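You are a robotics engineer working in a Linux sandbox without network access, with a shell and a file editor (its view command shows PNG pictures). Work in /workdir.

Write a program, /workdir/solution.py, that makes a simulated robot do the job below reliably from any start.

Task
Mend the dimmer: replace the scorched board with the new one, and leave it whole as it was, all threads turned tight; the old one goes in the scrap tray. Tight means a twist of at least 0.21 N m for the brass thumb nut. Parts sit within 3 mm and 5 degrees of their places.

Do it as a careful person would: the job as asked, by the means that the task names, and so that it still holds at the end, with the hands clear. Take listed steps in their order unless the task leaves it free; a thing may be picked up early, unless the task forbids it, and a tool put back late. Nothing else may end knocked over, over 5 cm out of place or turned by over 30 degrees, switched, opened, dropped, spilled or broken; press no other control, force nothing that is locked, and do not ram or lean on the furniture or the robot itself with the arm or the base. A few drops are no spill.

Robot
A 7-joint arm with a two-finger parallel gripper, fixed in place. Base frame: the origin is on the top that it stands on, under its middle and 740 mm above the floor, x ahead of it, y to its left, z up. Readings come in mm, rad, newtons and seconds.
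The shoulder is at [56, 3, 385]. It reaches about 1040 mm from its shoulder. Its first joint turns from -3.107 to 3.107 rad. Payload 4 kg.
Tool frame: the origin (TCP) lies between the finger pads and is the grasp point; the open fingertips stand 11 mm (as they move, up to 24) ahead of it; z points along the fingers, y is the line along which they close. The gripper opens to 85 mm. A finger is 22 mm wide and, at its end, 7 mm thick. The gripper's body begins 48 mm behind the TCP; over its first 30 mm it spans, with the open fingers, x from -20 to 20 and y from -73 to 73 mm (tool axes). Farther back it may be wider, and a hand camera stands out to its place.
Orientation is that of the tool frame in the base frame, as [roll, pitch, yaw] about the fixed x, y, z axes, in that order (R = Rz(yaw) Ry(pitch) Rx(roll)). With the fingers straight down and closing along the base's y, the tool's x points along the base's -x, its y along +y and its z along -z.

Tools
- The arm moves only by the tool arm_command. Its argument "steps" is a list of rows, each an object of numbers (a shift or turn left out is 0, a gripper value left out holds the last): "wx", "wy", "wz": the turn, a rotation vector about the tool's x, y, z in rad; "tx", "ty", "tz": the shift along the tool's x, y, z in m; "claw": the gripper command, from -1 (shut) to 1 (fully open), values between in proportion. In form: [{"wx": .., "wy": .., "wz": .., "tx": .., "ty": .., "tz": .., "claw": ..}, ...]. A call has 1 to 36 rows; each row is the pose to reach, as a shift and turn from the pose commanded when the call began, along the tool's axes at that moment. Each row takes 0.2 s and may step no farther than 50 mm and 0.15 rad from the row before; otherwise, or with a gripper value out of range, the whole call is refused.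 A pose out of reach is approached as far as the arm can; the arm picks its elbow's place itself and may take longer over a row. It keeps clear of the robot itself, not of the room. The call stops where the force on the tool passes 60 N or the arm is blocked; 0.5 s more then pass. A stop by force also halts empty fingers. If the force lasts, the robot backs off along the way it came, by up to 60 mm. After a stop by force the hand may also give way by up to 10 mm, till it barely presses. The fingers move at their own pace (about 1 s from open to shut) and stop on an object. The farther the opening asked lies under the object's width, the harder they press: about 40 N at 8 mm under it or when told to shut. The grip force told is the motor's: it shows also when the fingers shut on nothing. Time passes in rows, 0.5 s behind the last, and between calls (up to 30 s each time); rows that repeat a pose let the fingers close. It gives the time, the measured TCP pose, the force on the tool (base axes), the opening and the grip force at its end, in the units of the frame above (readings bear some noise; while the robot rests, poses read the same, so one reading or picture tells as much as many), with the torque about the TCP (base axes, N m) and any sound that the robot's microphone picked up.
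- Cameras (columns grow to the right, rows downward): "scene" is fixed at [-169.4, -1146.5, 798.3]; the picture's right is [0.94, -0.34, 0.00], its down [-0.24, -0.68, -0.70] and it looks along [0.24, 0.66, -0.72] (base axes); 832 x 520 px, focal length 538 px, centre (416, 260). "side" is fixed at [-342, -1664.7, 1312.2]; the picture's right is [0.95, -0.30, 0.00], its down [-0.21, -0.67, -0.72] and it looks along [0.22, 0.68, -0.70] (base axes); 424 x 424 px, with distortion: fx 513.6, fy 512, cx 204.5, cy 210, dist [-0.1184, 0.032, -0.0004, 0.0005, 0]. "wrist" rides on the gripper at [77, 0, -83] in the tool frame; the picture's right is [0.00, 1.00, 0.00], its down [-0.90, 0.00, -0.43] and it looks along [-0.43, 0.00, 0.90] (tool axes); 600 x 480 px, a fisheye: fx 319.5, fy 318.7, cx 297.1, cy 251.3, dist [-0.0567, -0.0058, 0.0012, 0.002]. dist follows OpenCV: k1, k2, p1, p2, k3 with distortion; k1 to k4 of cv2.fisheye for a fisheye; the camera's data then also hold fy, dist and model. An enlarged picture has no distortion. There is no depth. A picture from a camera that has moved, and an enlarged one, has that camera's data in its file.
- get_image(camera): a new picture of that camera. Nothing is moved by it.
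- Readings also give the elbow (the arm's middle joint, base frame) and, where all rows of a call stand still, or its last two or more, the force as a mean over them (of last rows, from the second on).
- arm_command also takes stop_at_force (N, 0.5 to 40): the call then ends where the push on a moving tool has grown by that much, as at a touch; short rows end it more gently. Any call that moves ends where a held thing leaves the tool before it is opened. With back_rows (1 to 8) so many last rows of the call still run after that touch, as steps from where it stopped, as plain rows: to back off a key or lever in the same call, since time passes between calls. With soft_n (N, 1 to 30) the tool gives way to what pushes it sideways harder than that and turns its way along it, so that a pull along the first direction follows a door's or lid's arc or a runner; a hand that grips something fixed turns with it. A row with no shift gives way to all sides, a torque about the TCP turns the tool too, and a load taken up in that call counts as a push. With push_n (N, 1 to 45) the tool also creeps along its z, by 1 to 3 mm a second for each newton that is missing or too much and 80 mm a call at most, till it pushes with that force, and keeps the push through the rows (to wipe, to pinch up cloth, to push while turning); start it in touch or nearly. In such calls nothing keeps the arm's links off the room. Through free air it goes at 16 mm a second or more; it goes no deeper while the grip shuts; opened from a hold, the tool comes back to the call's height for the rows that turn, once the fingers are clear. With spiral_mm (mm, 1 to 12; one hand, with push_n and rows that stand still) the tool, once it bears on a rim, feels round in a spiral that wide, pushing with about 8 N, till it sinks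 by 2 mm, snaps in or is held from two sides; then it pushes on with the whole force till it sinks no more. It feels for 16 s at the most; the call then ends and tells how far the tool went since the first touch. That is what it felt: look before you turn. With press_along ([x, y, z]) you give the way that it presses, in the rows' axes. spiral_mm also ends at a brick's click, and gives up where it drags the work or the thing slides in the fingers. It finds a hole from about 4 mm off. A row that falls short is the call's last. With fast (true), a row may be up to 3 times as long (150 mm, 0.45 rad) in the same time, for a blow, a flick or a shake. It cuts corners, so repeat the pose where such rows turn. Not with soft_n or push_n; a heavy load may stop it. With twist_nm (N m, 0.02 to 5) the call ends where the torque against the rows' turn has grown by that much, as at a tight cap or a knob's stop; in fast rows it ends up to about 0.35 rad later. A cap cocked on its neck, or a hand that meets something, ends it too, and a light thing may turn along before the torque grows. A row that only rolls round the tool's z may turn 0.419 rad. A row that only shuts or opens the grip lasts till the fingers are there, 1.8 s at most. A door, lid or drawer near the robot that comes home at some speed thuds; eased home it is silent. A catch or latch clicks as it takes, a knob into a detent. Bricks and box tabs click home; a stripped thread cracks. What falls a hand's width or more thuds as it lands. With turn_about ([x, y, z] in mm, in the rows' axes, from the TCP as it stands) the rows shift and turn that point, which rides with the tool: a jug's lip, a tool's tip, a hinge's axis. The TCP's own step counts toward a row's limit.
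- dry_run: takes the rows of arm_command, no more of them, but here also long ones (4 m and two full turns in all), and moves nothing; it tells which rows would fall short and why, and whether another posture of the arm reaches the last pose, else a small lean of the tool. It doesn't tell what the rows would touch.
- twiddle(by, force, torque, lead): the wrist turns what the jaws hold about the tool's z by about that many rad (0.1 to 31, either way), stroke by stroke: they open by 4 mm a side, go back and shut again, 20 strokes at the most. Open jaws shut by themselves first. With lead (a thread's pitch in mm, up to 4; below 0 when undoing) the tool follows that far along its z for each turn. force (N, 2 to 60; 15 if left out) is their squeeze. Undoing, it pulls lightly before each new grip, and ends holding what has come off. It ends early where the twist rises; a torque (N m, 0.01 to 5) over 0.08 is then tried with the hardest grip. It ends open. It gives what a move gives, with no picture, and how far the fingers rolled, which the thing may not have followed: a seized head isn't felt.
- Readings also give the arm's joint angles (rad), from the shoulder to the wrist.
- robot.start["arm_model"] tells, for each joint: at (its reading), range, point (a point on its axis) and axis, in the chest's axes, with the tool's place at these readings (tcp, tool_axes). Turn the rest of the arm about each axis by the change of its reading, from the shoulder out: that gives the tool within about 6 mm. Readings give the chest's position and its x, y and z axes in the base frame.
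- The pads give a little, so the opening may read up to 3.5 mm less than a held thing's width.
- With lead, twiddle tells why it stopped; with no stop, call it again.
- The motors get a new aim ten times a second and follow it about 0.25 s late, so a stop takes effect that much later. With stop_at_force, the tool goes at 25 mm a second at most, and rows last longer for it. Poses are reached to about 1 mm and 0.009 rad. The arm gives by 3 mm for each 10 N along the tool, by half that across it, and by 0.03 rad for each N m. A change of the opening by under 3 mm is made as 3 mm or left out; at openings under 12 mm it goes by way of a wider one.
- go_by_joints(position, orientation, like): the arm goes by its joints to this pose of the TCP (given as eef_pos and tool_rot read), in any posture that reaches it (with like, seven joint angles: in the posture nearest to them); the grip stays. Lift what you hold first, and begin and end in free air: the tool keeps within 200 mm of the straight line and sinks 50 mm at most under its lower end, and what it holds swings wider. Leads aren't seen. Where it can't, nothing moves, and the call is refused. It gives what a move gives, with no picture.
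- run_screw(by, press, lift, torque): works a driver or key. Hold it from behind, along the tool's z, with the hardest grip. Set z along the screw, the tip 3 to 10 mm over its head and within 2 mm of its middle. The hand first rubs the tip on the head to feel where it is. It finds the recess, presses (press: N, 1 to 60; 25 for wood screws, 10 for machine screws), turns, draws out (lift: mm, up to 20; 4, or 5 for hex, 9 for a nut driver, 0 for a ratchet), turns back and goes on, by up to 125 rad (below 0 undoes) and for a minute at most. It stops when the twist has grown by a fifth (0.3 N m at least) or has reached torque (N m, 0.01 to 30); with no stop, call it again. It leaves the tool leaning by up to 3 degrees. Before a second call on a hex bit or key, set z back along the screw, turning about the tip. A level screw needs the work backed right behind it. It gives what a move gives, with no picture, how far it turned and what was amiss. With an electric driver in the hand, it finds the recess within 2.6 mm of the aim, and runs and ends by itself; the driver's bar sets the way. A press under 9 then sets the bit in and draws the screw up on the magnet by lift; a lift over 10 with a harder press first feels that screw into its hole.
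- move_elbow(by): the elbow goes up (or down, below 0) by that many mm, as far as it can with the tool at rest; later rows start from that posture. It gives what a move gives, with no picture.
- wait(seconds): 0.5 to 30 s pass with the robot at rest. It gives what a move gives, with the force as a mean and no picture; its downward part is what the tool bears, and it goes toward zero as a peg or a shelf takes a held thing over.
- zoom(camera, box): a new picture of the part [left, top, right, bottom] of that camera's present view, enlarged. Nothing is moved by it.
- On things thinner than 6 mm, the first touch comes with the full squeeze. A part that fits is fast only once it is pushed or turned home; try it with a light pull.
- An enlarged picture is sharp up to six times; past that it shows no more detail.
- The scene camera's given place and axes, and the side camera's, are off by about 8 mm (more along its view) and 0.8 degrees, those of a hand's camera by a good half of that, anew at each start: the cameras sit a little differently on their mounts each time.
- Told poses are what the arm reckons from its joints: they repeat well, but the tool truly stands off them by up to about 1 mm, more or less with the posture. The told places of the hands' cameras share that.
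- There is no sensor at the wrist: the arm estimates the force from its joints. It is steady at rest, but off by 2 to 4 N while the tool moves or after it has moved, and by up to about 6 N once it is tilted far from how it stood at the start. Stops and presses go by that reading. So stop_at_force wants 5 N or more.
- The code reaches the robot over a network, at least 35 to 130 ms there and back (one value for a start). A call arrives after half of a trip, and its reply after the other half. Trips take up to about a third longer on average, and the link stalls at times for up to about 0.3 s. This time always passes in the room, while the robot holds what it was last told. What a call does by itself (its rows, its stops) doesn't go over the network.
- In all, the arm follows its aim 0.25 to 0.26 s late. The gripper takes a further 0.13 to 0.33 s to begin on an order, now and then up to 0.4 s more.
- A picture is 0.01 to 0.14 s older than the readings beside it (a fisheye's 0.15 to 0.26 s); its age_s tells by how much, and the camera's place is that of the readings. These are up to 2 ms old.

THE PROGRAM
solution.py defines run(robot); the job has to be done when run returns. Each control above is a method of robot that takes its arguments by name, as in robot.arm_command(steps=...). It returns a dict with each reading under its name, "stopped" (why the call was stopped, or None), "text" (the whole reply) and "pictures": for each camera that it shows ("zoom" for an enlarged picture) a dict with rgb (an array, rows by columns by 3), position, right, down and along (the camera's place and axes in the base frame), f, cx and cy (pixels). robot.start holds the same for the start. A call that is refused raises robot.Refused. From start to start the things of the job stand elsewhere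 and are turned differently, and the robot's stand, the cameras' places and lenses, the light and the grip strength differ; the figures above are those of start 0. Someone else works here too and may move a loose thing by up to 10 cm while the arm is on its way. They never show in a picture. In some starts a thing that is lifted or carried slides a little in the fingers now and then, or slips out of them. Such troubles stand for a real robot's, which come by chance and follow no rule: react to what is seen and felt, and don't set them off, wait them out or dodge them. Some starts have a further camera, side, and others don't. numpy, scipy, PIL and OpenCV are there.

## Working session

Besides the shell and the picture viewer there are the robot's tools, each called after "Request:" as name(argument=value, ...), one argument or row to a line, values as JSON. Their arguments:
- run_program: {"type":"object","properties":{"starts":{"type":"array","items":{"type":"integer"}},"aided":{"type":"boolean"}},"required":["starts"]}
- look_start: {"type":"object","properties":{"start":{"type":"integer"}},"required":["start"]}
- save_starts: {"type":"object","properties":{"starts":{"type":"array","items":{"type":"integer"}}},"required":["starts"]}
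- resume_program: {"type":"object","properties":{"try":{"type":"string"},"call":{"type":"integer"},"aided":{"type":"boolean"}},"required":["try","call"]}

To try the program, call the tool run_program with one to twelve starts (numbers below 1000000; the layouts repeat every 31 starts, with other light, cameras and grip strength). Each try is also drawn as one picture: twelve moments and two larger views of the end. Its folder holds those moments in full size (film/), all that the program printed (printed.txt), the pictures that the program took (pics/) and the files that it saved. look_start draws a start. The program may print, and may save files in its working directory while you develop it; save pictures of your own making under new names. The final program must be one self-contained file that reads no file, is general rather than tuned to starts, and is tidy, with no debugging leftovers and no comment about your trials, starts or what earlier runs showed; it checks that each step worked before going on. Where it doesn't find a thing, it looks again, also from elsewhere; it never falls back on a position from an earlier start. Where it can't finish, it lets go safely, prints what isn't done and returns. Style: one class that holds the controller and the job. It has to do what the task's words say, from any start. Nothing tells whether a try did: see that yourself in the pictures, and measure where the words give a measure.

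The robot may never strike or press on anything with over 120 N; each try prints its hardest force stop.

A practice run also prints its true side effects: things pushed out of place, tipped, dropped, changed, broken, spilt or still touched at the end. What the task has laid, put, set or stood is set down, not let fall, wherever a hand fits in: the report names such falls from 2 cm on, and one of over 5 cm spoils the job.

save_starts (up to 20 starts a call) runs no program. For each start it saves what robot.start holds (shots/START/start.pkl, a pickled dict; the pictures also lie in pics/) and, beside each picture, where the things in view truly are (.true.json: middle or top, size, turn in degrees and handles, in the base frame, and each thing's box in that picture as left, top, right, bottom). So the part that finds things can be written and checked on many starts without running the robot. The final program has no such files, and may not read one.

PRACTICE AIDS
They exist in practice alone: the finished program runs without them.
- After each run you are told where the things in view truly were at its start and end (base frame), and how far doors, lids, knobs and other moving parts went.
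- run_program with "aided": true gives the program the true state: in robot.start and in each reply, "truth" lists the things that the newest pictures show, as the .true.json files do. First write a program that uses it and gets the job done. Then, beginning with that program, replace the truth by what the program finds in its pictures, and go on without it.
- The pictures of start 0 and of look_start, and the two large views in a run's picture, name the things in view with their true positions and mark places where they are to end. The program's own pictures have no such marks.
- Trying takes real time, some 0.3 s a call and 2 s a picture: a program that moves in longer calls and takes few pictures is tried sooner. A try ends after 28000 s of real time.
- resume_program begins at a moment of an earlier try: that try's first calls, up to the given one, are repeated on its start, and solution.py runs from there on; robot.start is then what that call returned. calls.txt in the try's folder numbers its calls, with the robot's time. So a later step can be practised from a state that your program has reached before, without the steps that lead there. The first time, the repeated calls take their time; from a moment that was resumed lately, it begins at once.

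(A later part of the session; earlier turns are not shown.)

```bash
cd /workdir && cut -c1-260 runs/015_start22/log.txt; cut -c1-220 runs/015_start7/log.txt
```

```text
[   0] survey
[   2]   #2 arm_com 1  t 1.1 [467.3, 229.0, 307.7] F [0.4, 0.4, -0.2] gap 85.3 0.1 q [ 0.17  0.52 -0.52  1.57  0.28  1.12  2.39] 
          miss [ 0.   0.2 -0.   0.  -0.   0. ]
[   4]   #3 arm_com 20  t 6.3 [416.2, 196.9, 363.0] F [1.0, 0.6, 0.4] gap 85.3 0.0 q [ 0.37  0.16 -0.15  1.84  0.03  0.95  0.35] 
          miss [-0.3  0.9  0.1  0.7  0.1  1.5]
[   5]   #4 arm_com 4  t 7.6 [409.3, 191.0, 362.3] F [0.4, 1.3, -0.4] gap 85.3 0.1 q [ 0.4   0.13 -0.11  1.9   0.02  0.91 -0.01] 
          miss [-0.  -0.4 -0.6 -0.1  3.4 -1.6]
[   8]   #7 arm_com 20  t 13.5 [30.8, 264.5, 376.3] F [-0.2, -1.0, 1.1] gap 85.3 0.0 q [ 0.89 -0.11 -0.7   2.04 -0.08  1.14  0.13] 
          miss [-0.   0.1  0.6  1.2 -1.5  1.8]
[   9]   #8 arm_com 5  t 17.9 [-25.6, 252.5, 376.3] F [0.0, 0.7, -0.8] gap 85.3 0.0 q [ 2.56 -0.11  0.6   2.05  0.07  1.16 -0.08] ["out of reach, approached as far as the arm can: row 4 (row 4: the arm would meet the robot's body; short by 8.0 mm and 0.035 rad
          miss [  7.7   3.4   0.6   2.6   2.6 -30.2]
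[  10]   #9 arm_com 3  t 18.9 [-25.2, 252.6, 376.2] F [0.0, 0.7, -0.4] gap 85.3 0.1 q [ 2.55 -0.11  0.6   2.05  0.07  1.16 -0.08] ["out of reach, approached as far as the arm can: row 2 (row 2: the arm would meet the robot's body; short by 8.0 mm and 0.035 rad
          miss [  8.1   3.5   0.5   2.6   2.6 -32.2]
[  10]   #10 arm_com 3  t 19.9 [-25.2, 252.6, 376.2] F [0.1, 0.6, -0.6] gap 85.3 0.1 q [ 2.55 -0.11  0.6   2.05  0.07  1.16 -0.08] ["out of reach, approached as far as the arm can: row 2 (row 2: the arm would meet the robot's body; short by 9.0 mm and 0.035 ra
          miss [  8.1   3.5   0.5   2.6   2.6 -32.2]
[  10] !! survey raised the arm was stopped on its way (out of reach)
[   0] survey
[   2]   #2 arm_com 1  t 1.2 [34.0, -458.5, 361.0] F [-0.1, -0.1, -0.2] gap 85.2 0.1 q [-1.58  0.39  0.07  1.51 -0.03  1.24 -1.49] 
          miss [ 0. -0.  0.  0.  0.  0.]
[   3]   #3 arm_com 14  t 5.1 [41.8, -401.9, 362.9] F [-0.7, -1.3, 0.3] gap 85.2 0.1 q [-1.74  0.13 -0.14  1.89  0.03  0.9  -0.02] 
          miss [-0.4  0.  -0.2  1.3  1.5 -1.1]
[   7]   #6 arm_com 20  t 11.2 [-141.8, -100.8, 378.2] F [1.0, -1.8, -0.2] gap 85.2 0.1 q [-2.28 -0.23  0.31  2.14  0.08  1.17 -0.13] 
          miss [ 0.   0.4  0.5  3.7  0.6 -6.6]
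[   7]   #7 arm_com 7  t 13.2 [-164.1, -28.8, 378.2] F [0.3, -0.6, 1.3] gap 85.2 0.0 q [-2.44 -0.2   0.47  2.11  0.09  1.21 -0.14] 
          miss [-0.1  0.6  0.5  2.1 -3.8 -1.6]
[  11]   #10 arm_com 20  t 19.4 [-176.5, -126.0, 377.7] F [1.0, 1.1, 1.1] gap 85.2 0.0 q [-2.26 -0.2   0.33  2.13  0.08  1.04 -0.11] 
          miss [ 0.3 -0.2 -0.  -1.2 -1.  -3.4]
[  12]   #11 arm_com 20  t 24.1 [-200.2, -306.4, 377.9] F [0.0, -1.3, -0.6] gap 85.2 0.1 q [-2.04  0.04  0.25  1.98 -0.02  0.8   0.02] 
          miss [ 0.6  0.   0.2  2.6 -1.7 -1.6]
[  14]   #12 arm_com 15  t 27.8 [-246.4, -648.9, 352.1] F [0.4, -1.6, 0.3] gap 85.2 0.0 q [-1.98  0.72  0.08  1.08 -0.07  0.9   0.05] 
          miss [-0.2  0.3 -0.3  3.3  0.   1. ]
[  17]   #15 arm_com 15  t 32.9 [-245.1, -321.5, 360.1] F [-0.1, -0.5, 0.4] gap 85.2 0.1 q [-2.15  0.18  0.22  1.86 -0.07  0.83  0.07] 
          miss [-0.2  0.5  0.2 -2.4  3.   0.6]
[  20]   #18 arm_com 20  t 39.0 [26.1, -570.0, 359.7] F [-0.1, -1.5, -0.3] gap 85.2 0.2 q [-1.7   0.4  -0.1   1.6   0.07  0.74 -0.06] 
          miss [ 0.5  0.2 -0.1  0.1  1.5 -2.4]
[  21]   #19 arm_com 7  t 41.2 [174.6, -706.4, 352.3] F [-1.0, -1.5, 0.2] gap 85.2 0.2 q [-1.47  0.72 -0.12  1.09  0.1   0.89 -0.06] 
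          miss [ 0.4  0.2 -0.1  2.2 -1.1 -1.3]
[  24]   #22 arm_com 20  t 47.6 [155.1, -323.5, 378.3] F [-0.9, -1.5, -0.2] gap 85.2 0.0 q [-1.48 -0.04 -0.18  2.02 -0.01  0.94  0.01] 
          miss [ 0.   0.6  0.7 -4.9  2.2 -1.2]
[  26]   #23 arm_com 19  t 52.0 [149.6, -208.7, 378.3] F [0.3, -1.4, -0.5] gap 85.2 0.1 q [-1.64 -0.16 -0.39  2.08 -0.07  1.21  0.11] 
          miss [ 0.3  0.2  0.7  3.8  1.2 -2.2]
[  29]   #26 arm_com 9  t 55.9 [-43.6, -191.3, 378.2] F [-0.5, 0.2, 0.0] gap 85.2 0.0 q [-2.07 -0.18 -0.    2.11  0.    1.21  0.  ] 
          miss [ 0.2  0.6  0.6  5.2  1.3 -1.1]
[  32]   #29 arm_com 20  t 62.1 [-41.3, -314.8, 377.8] F [-0.6, -0.3, -0.1] gap 85.2 0.0 q [-1.94 -0.07 -0.06  2.05 -0.    0.93  0.01] 
          miss [0.5 0.4 0.2 3.  2.7 3.2]
[  34]   #30 arm_com 19  t 66.7 [-35.8, -686.2, 352.6] F [0.1, -0.9, -0.5] gap 85.2 0.1 q [-1.77  0.66 -0.11  1.19  0.1   0.84 -0.06] 
          miss [-0.   0.3  0.3  0.2  1.4 -0.9]
[  42]  search [1, 2, 3, 4, 5, 6, 7, 8] 31 650 score 0.34 [ 131.64 -656.6     0.     75.  ] was [ -36.36 -425.6     0.      0.  ] 6.7s
[  43]  search [1, 2, 3, 4, 5, 6, 7, 8] 5 650 score 0.62 [  95.64 -251.6     0.    -84.  ] was [ -36.36 -425.6     0.      0.  ] 0.8s
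[  46]  search [1, 2, 3, 4, 5, 6, 7, 8] 8 650 score 0.67 [ -39.36 -677.6     0.    124.  ] was [ -36.36 -425.6     0.      0.  ] 2.7s
[  46] {'chassis': array([ 131.64, -656.6 ,    0.  ,   75.  ]), 'tray': array([  95.64, -251.6 ,    0.  ,  -84.  ]), 'new board': array([ -39.36, -677.6 ,    0.  ,  124.  ]), 'bar': array([ 131.64, -656.6 ,   79.  ,   75
[  46] calibrate
[  46] locate cover
[  51]   #33 arm_com 7  t 83.6 [124.0, -682.0, 286.8] F [-1.2, -0.7, 0.6] gap 85.2 0.0 q [-1.63  1.17 -0.91  0.44  0.82  1.69 -0.56] 
          miss [-0.3  0.3  0.6 -2.1 -0.  -5.4]
[  53]  search [9] 31 140 score 0.62 [ 134.64 -656.6     0.     75.  ] was [ 131.64 -656.6     0.     75.  ] 0.5s
[  55]  fit p010 cover  q 0.60 n 151 [ 134.79 -655.02   24.     75.1 ] change [ 2.34 -2.64 -0.    0.   -0.    0.1 ]
[  56]   #37 arm_com 7  t 87.9 [124.1, -680.4, 347.8] F [-0.5, 0.5, -0.3] gap 85.2 0.1 q [-1.48  1.2  -0.85  0.03  0.84  1.92 -0.38] ['out of reach, approached as far as the arm can: row 2 (row 2: joint 4 at its end (1 i
          miss [ -11.1  -19.1   -9.1  198.5  -16.9 -379.5]
[  56]   #38 arm_com 6  t 90.0 [135.0, -660.9, 357.4] F [-0.9, -0.4, 0.1] gap 85.2 0.1 q [-1.79  0.93 -1.    0.88  0.81  1.43 -0.36] 
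          miss [-0.2  0.4  0.5 -1.2  1.4  6.8]
[  59]   #41 arm_com 12  t 94.3 [125.0, -662.5, 249.8] F [-0.5, 0.0, 0.2] gap 85.2 0.1 q [-1.69  1.11 -0.81  0.72  0.71  1.5  -1.25] 
          miss [-0.5 -0.5  0.6 -2.9  4.1  5.1]
[  62]   #44 arm_com 11  t 99.2 [130.9, -654.1, 231.5] F [-0.8, -0.1, -0.4] gap 85.2 0.0 q [-1.67  1.07 -0.65  0.8   0.57  1.4  -2.33] 
          miss [-0.1 -0.9  0.8 -2.4 -4.4  6.9]
[  65]   #47 arm_com 15  t 105.2 [43.7, -633.7, 277.4] F [-0.9, -0.8, -0.7] gap 85.2 0.1 q [-1.89  1.04 -0.92  0.86  0.75  1.5  -0.81] 
          miss [-0.5 -0.8  0.4  1.5 -1.5  3.1]
[  68]   #50 arm_com 12  t 109.5 [129.1, -647.6, 198.7] F [1.0, -1.1, 0.2] gap 85.2 0.3 q [-1.78  1.2  -1.04  0.88  0.95  1.44  0.1 ] 
          miss [ 0.2 -0.8  0.4  2.   0.7  8.1]
[  71]   #53 arm_com 9  t 113.6 [172.9, -582.6, 268.1] F [0.4, -0.2, -0.1] gap 85.2 0.0 q [-1.82  1.07 -1.2   1.11  0.96  1.5   0.58] 
          miss [-0.6 -0.3  0.5 -3.5  0.9 -0.9]
[  73]   #56 arm_com 9  t 117.5 [137.4, -652.6, 231.1] F [-0.1, -0.3, -0.4] gap 85.2 0.0 q [-1.77  1.24 -1.26  0.79  1.12  1.6   1.67] 
          miss [-0.  -0.1  0.4  1.7 -1.2  1.1]
[  81]  fit p011 ?  q 0.65 n 304 [ 131.84 -654.48   20.46   74.75] change [-0.24  2.99 -3.54  2.51  0.07 -0.36]
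[  82]  fit p012 ?  q 0.69 n 353 [ 134.14 -655.88   20.29   74.78] change [-1.    0.41 -3.71  0.42  0.2  -0.32]
[  82]  fit p013 ?  q 0.68 n 361 [ 133.04 -657.42   19.98   74.74] change [-2.77  1.07 -4.02  0.49  0.18 -0.37]
[  82]  fit p014 ?  q 0.71 n 363 [ 134.91 -655.53   20.15   74.83] change [-0.47 -0.24 -3.85  0.28  0.04 -0.27]
[  82]  fit p015 ?  q 0.66 n 340 [ 134.67 -652.63   23.59   74.76] change [ 2.28  0.74 -0.41  1.42  0.37 -0.35]
[  87]  fit p016 ?  q 0.65 n 362 [ 132.53 -653.43   20.31   74.77] change [ 0.95  2.59 -3.69  0.13  0.   -0.33]
[  88]  fit p017 ?  q 0.66 n 350 [ 131.66 -654.63   20.88   74.77] change [-0.43  3.12 -3.12  0.15 -0.33 -0.33]
[  88]  fit p011 ?  q 0.64 n 302 [ 132.87 -655.58   24.01   74.86] change [-0.3   0.27  0.01  0.1   0.14  0.  ]
[  88]  fit p012 ?  q 0.69 n 353 [ 132.64 -655.13   23.83   74.86] change [ 0.07  0.6  -0.17  0.31  0.13  0.01]
[  89]  fit p013 ?  q 0.69 n 361 [ 132.97 -655.69   23.53   74.83] change [-0.38  0.14 -0.47  0.39  0.19 -0.03]
[  89]  fit p014 ?  q 0.72 n 363 [ 133.3  -655.32   23.81   74.9 ] change [ 0.06 -0.08 -0.19  0.19 -0.03  0.05]
[  89]  fit p015 ?  q 0.70 n 345 [ 133.44 -655.37   24.46   74.83] change [ 0.05 -0.23  0.46  0.1   0.21 -0.03]
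[  90]  fit p016 ?  q 0.66 n 362 [ 132.94 -655.11   23.84   74.84] change [ 0.17  0.32 -0.16  0.22 -0.09 -0.02]
[  90]  fit p017 ?  q 0.66 n 350 [ 133.18 -655.45   24.37   74.86] change [-0.09  0.    0.37  0.23 -0.23  0.  ]
[  90] mount [ 1.62  0.37 -3.62] [-1.57 -0.12 -1.12] [[ 0.3  -0.7  -0.3 ]
 [ 0.39 -0.2  -0.18]
 [ 0.52 -0.57 -0.2 ]
 [ 0.37 -0.31 -0.21]
 [ 0.73 -0.3   0.22]
 [-0.14  0.37 -0.23]
 [ 0.21 -0.22  0.19]
 [ 0.55 -0.64 -0.02]
 [ 0.45 -0.04 -0.18]
 [ 0.41 -0.25  0.08]
 [ 0.41 -0.25  0.1 ]
 [ 0.24 -0.22  0.08]]
[  90] locate new board
[  96]   #59 arm_com 16  t 138.2 [-24.9, -699.9, 215.8] F [-0.7, -0.3, 0.6] gap 85.2 0.0 q [-1.83  1.31 -1.06  0.39  1.01  1.64  0.52] 
          miss [-0.2 -0.3 -0.3  3.4  0.4  5.4]
[  98]  search [18] 8 140 score 0.81 [ -42.36 -677.6     0.    124.  ] was [ -39.36 -677.6     0.    124.  ] 0.2s
[ 102]  fit p019 board  q 0.83 n 357 [ -41.22 -675.95   -0.    125.39] change [ 2.4   0.62 -0.   -0.    0.    1.39]
[ 102] locate tray
[ 104]   #63 arm_com 20  t 144.0 [-24.2, -699.1, 292.0] F [-1.3, 0.2, 0.4] gap 85.2 0.0 q [-1.7   1.28 -1.02  0.03  1.    1.84  0.7 ] ['out of reach, approached as far as the arm can: row 2 (row 2: joint 4 at its end (1 
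          miss [-103.7 -357.4   -9.1   -7.1   -1.5  345.7]
[ 105]   #64 arm_com 20  t 149.4 [82.8, -332.3, 300.7] F [1.2, -0.9, -1.2] gap 85.2 0.1 q [-2.47  0.59 -1.42  1.99  0.65  1.13 -0.56] 
          miss [ 0.4 -0.1 -0.4 -3.6  1.4  0.5]
[ 107]   #65 arm_com 10  t 152.3 [98.5, -277.9, 192.3] F [-0.3, -1.1, 0.2] gap 85.2 0.0 q [-2.23  0.61 -1.1   2.31  0.88  0.74 -0.99] 
          miss [ 0.4  0.1  0.2  1.4  5.8 -1.9]
[ 108]  search [20] 5 140 score 0.59 [  92.64 -251.6     0.    -84.  ] was [  95.64 -251.6     0.    -84.  ] 0.2s
[ 111]  fit p021 tray  q 0.68 n 432 [  92.4  -249.72   -0.    -85.08] change [-2.2  -3.03 -0.    0.   -0.   -1.08]
[ 111] locate first nut
[ 113]   #69 arm_com 20  t 160.2 [101.2, -491.9, 200.9] F [-1.5, -0.5, -0.1] gap 85.2 0.1 q [-2.08  0.84 -0.99  1.76  0.94  0.92 -0.8 ] 
          miss [ 0.5  0.1 -0.7  4.5  3.3 -4.1]
[ 115]   #70 arm_com 9  t 162.6 [102.9, -725.2, 200.6] F [-0.6, -1.1, -0.1] gap 85.2 0.0 q [-1.77  1.2  -0.92  0.79  0.92  1.25 -0.37] 
          miss [-0.7 -0.1 -1.   3.7  5.7 -5.8]
[ 117]  search [22] 31 140 score 0.48 [ 130.02 -656.98   -0.     74.73] was [ 130.02 -656.98   -0.     74.73] 0.5s
[ 119]  fit p023 nut  q 0.97 n 64 [ 108.34 -746.18   95.     74.8 ] change [ 2.25 -2.57 -0.   -0.    0.    0.07]
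```

```bash
cd /workdir; ls; wc -l src/*.py; cat build.sh; cat src/a_head.py
```

```text
__pycache__
build.sh
c1.py
c2.py
d1.py
dbg.py
dev.py
dims.py
grid.py
kin.py
lib.py
main.py
mont.py
pics
runs
shots
solution.py
src
start0
t1.py
t2.py
t3.py
t4.py
v
vis.py
  267 src/a_head.py
  202 src/b_sight.py
  227 src/c_arm.py
  168 src/d_survey.py
    3 src/z_end.py
  867 total
cd /workdir && cat src/*.py > main.py
"""Mends the dimmer: swaps its scorched board for the new one and closes it again.

Lengths are in mm and angles in rad. A pose is a 4 x 4 matrix, in the base frame unless told
otherwise. Every part is modelled as a few upright solids; the same model serves to find it by
its colours, to measure it by its edges and to keep the hand clear of it.
"""

from itertools import product
from types import SimpleNamespace

import cv2
import numpy as np
from numpy.linalg import inv, norm
from scipy.optimize import least_squares
from scipy.spatial.transform import Rotation


# ---------------------------------------------------------------------------------- geometry

def frame(shift=(0, 0, 0), turn=(0, 0, 0)):
    pose = np.eye(4)
    pose[:3, :3] = Rotation.from_rotvec(turn).as_matrix()
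    pose[:3, 3] = shift
    return pose


def flat(x=0, y=0, z=0, yaw=0):
    return frame((x, y, z), (0, 0, yaw))


def downward(yaw, lean=0):
    """The tool with its fingers down, its camera toward yaw and its fingertips leant that way."""
    return flat(yaw=yaw) @ frame(turn=(np.pi, 0, 0)) @ frame(turn=(0, lean, 0))


def raised(pose, height):
    return flat(z=height) @ pose


def nudged(pose, change):
    return pose @ frame(change[:3], change[3:])


def change_between(start, end):
    """The shift and turn, in the axes of start, that nudge it to end."""
    step = inv(start) @ end
    return np.r_[step[:3, 3], Rotation.from_matrix(step[:3, :3]).as_rotvec()]


def distance(one, other):
    return norm(one[:3, 3] - other[:3, 3])


def heading(pose):
    return np.arctan2(pose[1, 0], pose[0, 0])


def wrap(angle):
    return (angle + np.pi) % (2 * np.pi) - np.pi


def carry(pose, points):
    return np.asarray(points, float) @ pose[:3, :3].T + pose[:3, 3]


def lattice(*axes):
    return np.stack(np.meshgrid(*axes, indexing="ij"), -1)


def solid(x, y, bottom, top, length, width=None, colours=(), sharp=True):
    """An upright box or, with no width, a cylinder. Only sharp solids are measured by."""
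    return SimpleNamespace(x=x, y=y, bottom=bottom, top=top, length=length, width=width or length,
                           round=width is None, colours=colours, sharp=sharp)


def walls(bottom, top, length, width, thickness, colours=()):
    ends = [solid(side * (length - thickness) / 2, 0, bottom, top, thickness, width, colours)
            for side in (-1, 1)]
    return ends + [solid(0, side * (width - thickness) / 2, bottom, top, length, thickness, colours)
                   for side in (-1, 1)]


def outline(body, z, spacing, grow=0):
    """Points round a solid at the height z, each followed by its tangent."""
    half = np.array([body.length, body.width]) / 2 + grow
    if body.round:
        angles = np.linspace(0, 2 * np.pi, max(12, int(6.3 * half[0] / spacing)), endpoint=False)
        outward = np.c_[np.cos(angles), np.sin(angles)]
        points, along = outward * half, outward[:, ::-1] * (-1, 1)
    else:
        corners = half * np.array([(1, -1), (1, 1), (-1, 1), (-1, -1), (1, -1)])
        points, along = np.empty((0, 2)), np.empty((0, 2))
        for start, side in zip(corners, np.diff(corners, axis=0)):
            count = int(norm(side) / spacing)
            shares = (np.arange(count) + 1)[:, None] / (count + 1)
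            points = np.r_[points, start + shares * side]
            along = np.r_[along, np.tile(side / norm(side), (count, 1))]
    level = np.zeros(len(points))
    return np.c_[points + (body.x, body.y), level + z, along, level]


def covers(body, points, grow=0):
    """Which points lie within the solid's footprint."""
    offset = np.abs(points[..., :2] - (body.x, body.y))
    if body.round:
        return norm(offset, axis=-1) <= body.length / 2 + grow
    return (offset <= np.array([body.length, body.width]) / 2 + grow + 1e-6).all(-1)


def filling(body, spacing, heights, grow=0):
    """Points all over the solid's footprint at the given heights."""
    axes = [middle + np.linspace(-0.5, 0.5, int(size / spacing) + 2) * max(size + 2 * grow, 0)
            for middle, size in ((body.x, body.length), (body.y, body.width))]
    points = lattice(*axes, heights).reshape(-1, 3)
    points = points[covers(body, points, max(grow, -body.width / 2 + 0.1))]
    return np.r_[points, outline(body, heights[0], spacing, grow)[:, :3]] if body.round else points


def hidden(eye, points, bodies):
    """Which points are out of the eye's sight behind the bodies, given as (pose, solid)."""
    result = np.zeros(len(points), bool)
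    for pose, body in bodies:
        angles = np.arange(0, 12, 1 if body.round else 3) * np.pi / 6
        faces = np.r_[np.c_[np.cos(angles), np.sin(angles), 0 * angles], [(0, 0, 1), (0, 0, -1)]]
        half = np.array([body.length, body.width, body.top - body.bottom]) / 2
        extent = np.abs(faces) @ half
        if body.round:
            extent[:-2] = 0.96 * half[0]
        into = inv(pose @ flat(body.x, body.y, body.bottom + half[2]))
        near = carry(into, points) @ faces.T - extent + 0.15
        far = carry(into, eye) @ faces.T - extent + 0.15
        crossing = near / (near - far + 1e-12)
        enter = np.where(near > far, crossing, 0).max(1)
        leave = np.where(near < far, crossing, 1).min(1)
        result |= (enter < leave) & (half[2] > 0)
    return result


# ------------------------------------------------------------------------------------- models

STUD_X, STUD_TOP, PITCH, THREAD_LENGTH = 94, 113, 1.25, 8
NUTS = ("first nut", "second nut")
BOARDS = ("old board", "new board")

NUT = [solid(0, 0, 5, 16, 29.5, colours=("yellow", "not mat")), solid(0, 0, 16, 16, 9),
       solid(0, 0, 0, 5, 18, sharp=False)]
BOARD = [solid(0, 0, 0, 1.6, 150, 50, ("green",)), solid(-73, 0, 1.6, 49, 1.6, 50),
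         solid(0, 0, 5, 22, 22.3, 18.3, ("yellow",)), solid(0, 0, 1.6, 24, 9.2, 24.2),
         solid(66.1, 0, 1.6, 14.3, 9.3, 26.4, ("light",)), solid(-41.3, 3, 23.8, 23.8, 10.5),
         *[solid(43.1, y, 18.8, 18.8, 8) for y in (-6, 6)]]
SHAPES = {
    "chassis": [solid(0, 0, 0, 24, 250, 116, ("grey",), sharp=False),
                solid(0, 0, 24, 30, 156, 56, ("light",), sharp=False),
                *walls(24, 34, 158, 58, 2),
                *[solid(x, 0, 24, 79, 15) for x in (-STUD_X, STUD_X)],
                *[solid(x, 0, 79, 112, 8) for x in (-STUD_X, STUD_X)]],
    "stud": [solid(0, 0, 0, 17, 8), solid(0, 0, 18, 18, 6.5)],
    "cover": [solid(0, 0, 0, 71, 230, 86, ("light",)),
              solid(0, 0, 71, 95, 80, 18, ("black",), sharp=False),
              *[solid(x, 0, 71, 71, 10.5) for x in (-STUD_X, STUD_X)]],
    "bar": [solid(0, 0, 0, 12, 210, 24, ("orange",)),
            *[solid(x, 0, 12, 12, 10.5) for x in (-STUD_X, STUD_X)]],
    "tray": [solid(0, 0, 0, 4, 208, 108, ("red",), sharp=False), *walls(0, 25, 210, 110, 3)],
    **dict.fromkeys(NUTS, NUT), **dict.fromkeys(BOARDS, BOARD),
}

# Ranges of log(blue / red), of green against both and of brightness, all measured from the mat's.
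COLOURS = {
    "mat": ((-0.14, 0.16), (-0.06, 0.06), (-1.2, 0.6)),
    "grey": ((-0.7, -0.33), (-0.12, 0.07), (-9, 9)),
    "light": ((-0.7, -0.33), (-0.12, 0.07), (-0.1, 9)),
    "black": ((-0.75, -0.25), (-0.15, 0.1), (-9, -0.65)),
    "green": ((-0.95, 0.1), (0.1, 9), (-9, 9)),
    "yellow": ((-9, -0.9), (0.13, 9), (-9, 9)),
    "orange": ((-9, -1.0), (-0.25, 0.16), (-9, 9)),
    "red": ((-9, -0.9), (-9, -0.25), (-9, 9)),
}

# Where each part sits on the chassis, and how far above that it first meets what guides it.
SEATS = {"cover": flat(z=24), "bar": flat(z=79), **dict.fromkeys(BOARDS, flat(z=30)),
         NUTS[0]: flat(-STUD_X, 0, 95), NUTS[1]: flat(STUD_X, 0, 95)}
ENTRY = {"cover": 20, "bar": 34, **dict.fromkeys(BOARDS, 4), **dict.fromkeys(NUTS, 10)}

# How each part may be gripped: the tool's yaw, the width between the pads, the fingertips' height.
GRIPS = {"cover": [(yaw, 18, 76.5) for yaw in (0, np.pi)],
         "bar": [(yaw, 24, 3) for yaw in (0, np.pi)],
         **dict.fromkeys(NUTS, [(turn * np.pi / 6, 29.5, 3) for turn in range(12)]),
         **dict.fromkeys(BOARDS, [(turn * np.pi / 2, 22.3 if turn % 2 else 24.2, 8.5)
                                  for turn in range(4)])}

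STAND = [solid(5, 62, 0, 102, 220, 375), solid(60, 0, 0, 300, 100)]
CAMERA = np.array([77, 0, -82.5])
WRIST = (0, 0, -309.5)
CELL, MAP_SPAN = 2, 1020
LEVEL = (8, 8, 0.01, 1e-5, 1e-5, 0.1)


def hand(gap):
    """The hand's solids in the tool frame: the seven that its camera can see come first."""
    tip = np.interp(gap, (30, 45, 65, 85), (23.5, 21.6, 17.5, 11))
    return [*[solid(0, side * (gap / 2 + 5), -5, tip, 22, 10) for side in (-1, 1)],
            *[solid(0, side * (gap / 2 + 10), -40, tip - 26, 28, 19) for side in (-1, 1)],
            *[solid(0, side * (gap / 4 + 37), -90, tip - 52, 38, 73 - gap / 2) for side in (-1, 1)],
            solid(0, 0, -100, -58, 40, 84), solid(0, 0, -300, -85, 84),
            solid(-40, 0, -120, -83, 24, 40), solid(69, 0, -125, -80, 62, 28),
            solid(56, 0, -162, -140, 44, 94)]


def skin(bodies, grow=0):
    """Points all over the solids' surfaces."""
    points = []
    for body in bodies:
        ends = body.bottom - grow, body.top + grow
        points.append(filling(body, 8, ends, grow))
        points += [outline(body, z, 8, grow)[:, :3] for z in np.arange(*ends, 16)]
    return np.vstack(points)


def grasps(name):
    """The ways to hold a part, each with the tool's pose in the part's frame."""
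    result = []
    for (yaw, width, tips), lean in product(GRIPS[name], np.radians(np.arange(-42, 43, 7))):
        pads = flat(z=tips + 7 * np.cos(lean) + 11 * abs(np.sin(lean)))
        result.append(SimpleNamespace(pose=pads @ downward(yaw, lean) @ flat(z=-16.5), width=width,
                                      cost=4 * abs(lean) + 0.5 * (width == 22.3)))
    return sorted(result, key=lambda grasp: grasp.cost)


def size(name):
    """A part's length, width and height."""
    return np.max([(body.length, body.width, body.top) for body in SHAPES[name]], axis=0)


def corners(name):
    return lattice((-0.5, 0.5), (-0.5, 0.5), (0, 1)).reshape(-1, 3) * size(name)


def cells(points):
    """The index of the map cells under the points."""
    index = np.clip((points[..., :2] + MAP_SPAN) / CELL, 0, 2 * MAP_SPAN / CELL - 1).astype(int)
    return index[..., 0], index[..., 1]


def stamp(heights, bodies, grow):
    """Raises a height map to the tops of the bodies, given as (pose, solid)."""
    for pose, body in sorted(bodies, key=lambda item: item[0][2, 3] + item[1].top):
        rim = np.stack(cells(carry(pose, outline(body, body.top, 2, grow)[:, :3]))[::-1], -1)
        left, top, width, height = cv2.boundingRect(rim.astype(np.int32))
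        patch = np.zeros((height, width), np.float32)
        cv2.fillConvexPoly(patch, cv2.convexHull((rim - (left, top)).astype(np.int32)),
                           pose[2, 3] + body.top)
        window = heights[top:top + height, left:left + width]
        np.maximum(window, patch, out=window)
    return heights


def widened(image, length):
    """The map with its high places grown outward by that length."""
    across = 2 * int(length / CELL) + 1
    return cv2.dilate(image, np.ones((across, across), np.uint8))


def inland(mask):
    """How far each cell lies inside the mask."""
    return CELL * cv2.distanceTransform(mask.astype(np.uint8), cv2.DIST_L2, 5)
```

```bash
cd /workdir; cat src/b_sight.py
```

```text
# ----------------------------------------------------------------------------------- pictures

def make_view(picture, mount=np.zeros(6)):
    """A picture with its camera's pose; mount is how the camera truly sits against the told pose."""
    axes = np.c_[picture["right"], picture["down"], picture["along"]]
    told = frame(picture["position"], Rotation.from_matrix(axes).as_rotvec())
    image = cv2.GaussianBlur(picture["rgb"].astype(np.float32), (0, 0), 0.9)
    return SimpleNamespace(
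        told=told, pose=nudged(told, mount), image=image, masks={},
        usable=np.ones(image.shape[:2], np.uint8),
        focal=np.array([picture["f"], picture.get("fy") or picture["f"]]),
        centre=np.array([picture["cx"], picture["cy"]]) - 0.5,
        fisheye=picture["dist"] if picture.get("model") == "fisheye" else None)


def project(view, points):
    local = (points - view.pose[:3, 3]) @ view.pose[:3, :3]
    slope = local[..., :2] / np.maximum(local[..., 2:], 1e-3)
    if view.fisheye is not None:
        radius = norm(slope, axis=-1, keepdims=True) + 1e-9
        angle = np.arctan(radius)
        slope = slope / radius * angle * np.polyval([*view.fisheye[::-1], 1], angle ** 2)
    return np.clip(slope * view.focal + view.centre, -5000, 5000)


def sample(image, pixels, mode=cv2.INTER_NEAREST):
    """The image's values at the pixels, zero outside it."""
    spots = pixels.astype(np.float32).reshape(len(pixels), -1, 2)
    return cv2.remap(image, spots, None, mode).reshape(pixels.shape[:-1] + image.shape[2:])


def blank_out(view, pose, bodies):
    """Marks as unusable what the solids at that pose cover, and a fisheye's black corners."""
    for body in bodies:
        pixels = project(view, carry(pose, filling(body, 10, (body.bottom, body.top), 1)))
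        cv2.fillConvexPoly(view.usable, cv2.convexHull(pixels.astype(np.int32)), 0)
    if view.fisheye is not None:
        pixels = lattice(*map(np.arange, view.usable.shape))[..., ::-1]
        view.usable[norm((pixels - view.centre) / view.focal, axis=-1) > 0.95] = 0


def colour_mask(view, colour):
    """Which usable pixels have that colour. The blue mat serves as the colour chart."""
    if not view.masks:
        red, green, blue = np.log(view.image + 6).transpose(2, 0, 1)
        tones = np.dstack([blue - red, green - (red + blue) / 2, (red + green + blue) / 3])
        lit = tones[(view.usable > 0) & (tones[..., 2] > 3.3)]
        counts, blues, greens = np.histogram2d(*lit.T[:2], (30, 16), ((0.1, 1), (-0.1, 0.22)))
        votes = cv2.GaussianBlur(counts, (0, 0), 1) * blues[1:, None] ** 3
        row, column = np.unravel_index(votes.argmax(), votes.shape)
        peak = np.array([blues[row] + 0.015, greens[column] + 0.01])
        mat = lit[(np.abs(lit[:, :2] - peak) < (0.08, 0.04)).all(1)]
        tones -= np.median(mat, 0) if len(mat) > 500 else (0.5, 0.05, 4.6)
        for name, ranges in COLOURS.items():
            view.masks[name] = (cv2.inRange(tones, *zip(*ranges)) > 0) * view.usable
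        view.masks["not mat"] = view.usable - view.masks["mat"]
    return view.masks[colour]


def probes(bodies):
    """Where each colour of the bodies shows from above (weight > 0) and just ends (weight < 0)."""
    result = []
    for pose, body in bodies:
        for colour in body.colours:
            spacing = max(5, (body.length + body.width) / 12)
            inset = min(4, body.width / 8)
            inside = carry(pose, outline(body, body.top, spacing, -inset)[:, :3])
            inside = inside[~hidden(carry(pose, (0, 0, 1e5)), inside, bodies)]
            around = carry(pose, outline(body, body.top, spacing, inset + 2)[:, :3])
            if len(inside) > 3:
                weight = np.sqrt(body.length + body.width)
                result += [(point, colour, weight / len(inside)) for point in inside]
                result += [(point, colour, -weight / len(around)) for point in around]
    return result


def search(views, bodies, near, span, yaws, shunned=(), step=3):
    """The level pose within span of near at which the bodies' colours match the views best.

    Returns it with its score, which is 1 for a perfect match. Places within 20 mm of a shunned
    pose are left out, and of two equal matches the nearer one wins.
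    """
    tests = probes(bodies)
    border = int(max(norm(point[:2]) for point, _, _ in tests) / step) + 2
    half = int(span / step) + border
    axis = np.arange(-half, half + 1) * step
    ground = lattice(axis, axis, [0])[:, :, 0] + near[:3, 3]
    maps = {}
    for height, colour in {(round(point[2]), colour) for point, colour, _ in tests}:
        votes, looks = 0.003, 0.01
        for view in views:
            pixels = project(view, ground + (0, 0, height))
            votes = votes + sample(colour_mask(view, colour), pixels)
            looks = looks + sample(view.usable, pixels)
        maps[height, colour] = cv2.GaussianBlur((votes / looks).astype(np.float32), (0, 0), 0.6)
    places = ground[border:-border, border:-border]
    cost = 0.04 * norm(places - near[:3, 3], axis=-1) / span
    for pose in shunned:
        cost[norm(places[..., :2] - pose[:2, 3], axis=-1) < 20] = 9
    total = sum(max(weight, 0) for _, _, weight in tests)
    count, best = len(places), (None, -9)
    for yaw in yaws:
        score = -cost.astype(np.float32)
        shifts = np.round(carry(flat(yaw=yaw), [test[0] for test in tests]) / step).astype(int)
        for (point, colour, weight), (row, column, _) in zip(tests, shifts + border):
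            patch = maps[round(point[2]), colour][row:row + count, column:column + count]
            score += np.float32(weight / total) * patch
        if score.max() > best[1]:
            best = flat(*places[np.unravel_index(score.argmax(), score.shape)], yaw), score.max()
    return best


def visible_edges(view, bodies, pose, others):
    """The points and tangents, in the part's frame, of those edges that the view can show."""
    eye = view.pose[:3, 3]
    edges = []
    for body in bodies:
        if not body.sharp:
            continue
        spacing = 2.5 if body.length < 100 else 4
        edges += [outline(body, z, spacing) for z in {body.top, body.bottom}]
        if body.round:
            toward = carry(inv(pose), eye)[:2] - (body.x, body.y)
            spread = np.arccos(min(1, body.length / 2 / norm(toward)))
            for angle in np.arctan2(toward[1], toward[0]) + np.array([-spread, spread]):
                x, y = (body.x, body.y) + body.length / 2 * np.array([np.cos(angle), np.sin(angle)])
                if norm(toward) > 0.2 * norm(eye - pose[:3, 3]):
                    edges += [[(x, y, z, 0, 0, 1)] for z in np.arange(body.bottom + 2, body.top - 1, 2)]
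    edges = np.vstack(edges)
    points = carry(pose, edges[:, :3])
    seen = sample(view.usable, project(view, points)) > 0
    return edges[seen & ~hidden(eye, points, [(pose, body) for body in bodies] + list(others))]


def edge_candidates(view, edges, pose, reach):
    """For each model edge point, the strongest steps in the picture across it, within reach."""
    points = carry(pose, edges[:, :3])
    pixels = project(view, points)
    along = project(view, carry(pose, edges[:, :3] + 0.2 * edges[:, 3:])) - pixels
    along /= norm(along, axis=1, keepdims=True) + 1e-9
    across = along[:, ::-1] * (1, -1)
    scale = norm(points - view.pose[:3, 3], axis=1, keepdims=True) / view.focal[0]
    width = int(np.clip(reach / np.median(scale), 3, 90)) + 2
    steps = np.arange(-width, width + 1)
    strip = (pixels[:, None, None] + across[:, None, None] * steps[:, None, None]
             + along[:, None, None] * np.arange(-2, 3)[:, None])
    profile = sample(view.image, strip, cv2.INTER_LINEAR).mean(2)
    slope = norm(profile[:, 2:] - profile[:, :-2], axis=2) / 2
    before, here, after = slope[:, :-2], slope[:, 1:-1], slope[:, 2:]
    peak = (here > before) & (here >= after) & (here > 2)
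    peak &= sample(view.usable, strip[:, 2:-2, 2]) > 0
    offsets = steps[2:-2] + 0.5 * (before - after) / np.minimum(before - 2 * here + after, -1e-6)
    strength = np.where(peak, here / (here + 6), 0)
    best = np.argsort(-strength, axis=1)[:, :5]
    return (pixels, across * scale, np.take_along_axis(offsets, best, 1) * scale,
            np.take_along_axis(strength, best, 1))


def fit(view, bodies, pose, doubt, reach=6, others=(), pivot=None):
    """Moves a part's pose till its edges lie on the picture's.

    doubt is how far the pose may be off in each shift and turn of the pivot frame (the part's
    own by default). The result holds the pose, the share of the edges that were found as its
    quality, and the edge points with the pixels and normals at which they were seen.
    """
    pivot = pose if pivot is None else pivot
    within, doubt, change = inv(pivot) @ pose, np.array(doubt, float), np.zeros(6)
    for stage, span in enumerate((reach, 2, 1)):
        pose = nudged(pivot, change) @ within
        edges = visible_edges(view, bodies, pose, others)
        if len(edges) < 12:
            return SimpleNamespace(pose=pose, quality=0)
        pixels, normals, offsets, strength = edge_candidates(view, edges, pose, 1.3 * span)
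        pixel_size = np.median(norm(normals, axis=1))
        slopes = np.empty((len(edges), 6))
        for axis, small in enumerate(np.diag([0.1] * 3 + [0.001] * 3)):
            shifted = project(view, carry(nudged(pivot, change + small) @ within, edges[:, :3]))
            slopes[:, axis] = ((shifted - pixels) * normals).sum(1) / small[axis]
        step, widths = np.zeros(6), (0.5, 0.4, 0.3, 0.3)
        if stage == 0:
            lever = np.abs(slopes).max(0) + 1e-9
            limits = np.minimum(reach / lever, 2.5 * doubt)
            loose = np.argsort(-limits * lever)[:3]
            trials = np.zeros((13 ** 3, 6))
            trials[:, loose] = lattice(*np.outer(limits[loose], np.linspace(-1, 1, 13))).reshape(-1, 3)
            misses = (offsets - (trials @ slopes.T)[..., None]) / (reach / 6)
            step = trials[(strength * np.exp(-0.5 * misses ** 2)).max(2).sum(1).argmax()]
            widths = (reach / 6, reach / 6, reach / 9, 0.5)
        for width in widths:
            misses = offsets - (slopes @ step)[:, None]
            support = strength * np.exp(-0.5 * (misses / max(width, 0.6 * pixel_size)) ** 2)
            chosen = np.arange(len(edges)), support.argmax(1)
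            weighted = slopes.T * support[chosen] / 0.4 ** 2
            step = step + np.linalg.solve(weighted @ slopes + np.diag(doubt ** -2),
                                          weighted @ misses[chosen] - (change + step) / doubt ** 2)
        change += step
    found = (strength[chosen] > 0) & (np.abs(misses[chosen]) < max(0.5, 1.2 * pixel_size))
    pixels = pixels + normals * (offsets[chosen] / (normals ** 2).sum(1))[:, None]
    return SimpleNamespace(pose=nudged(pivot, change) @ within, quality=found.mean(), edges=edges,
                           found=found, pixels=pixels, normals=normals)
```

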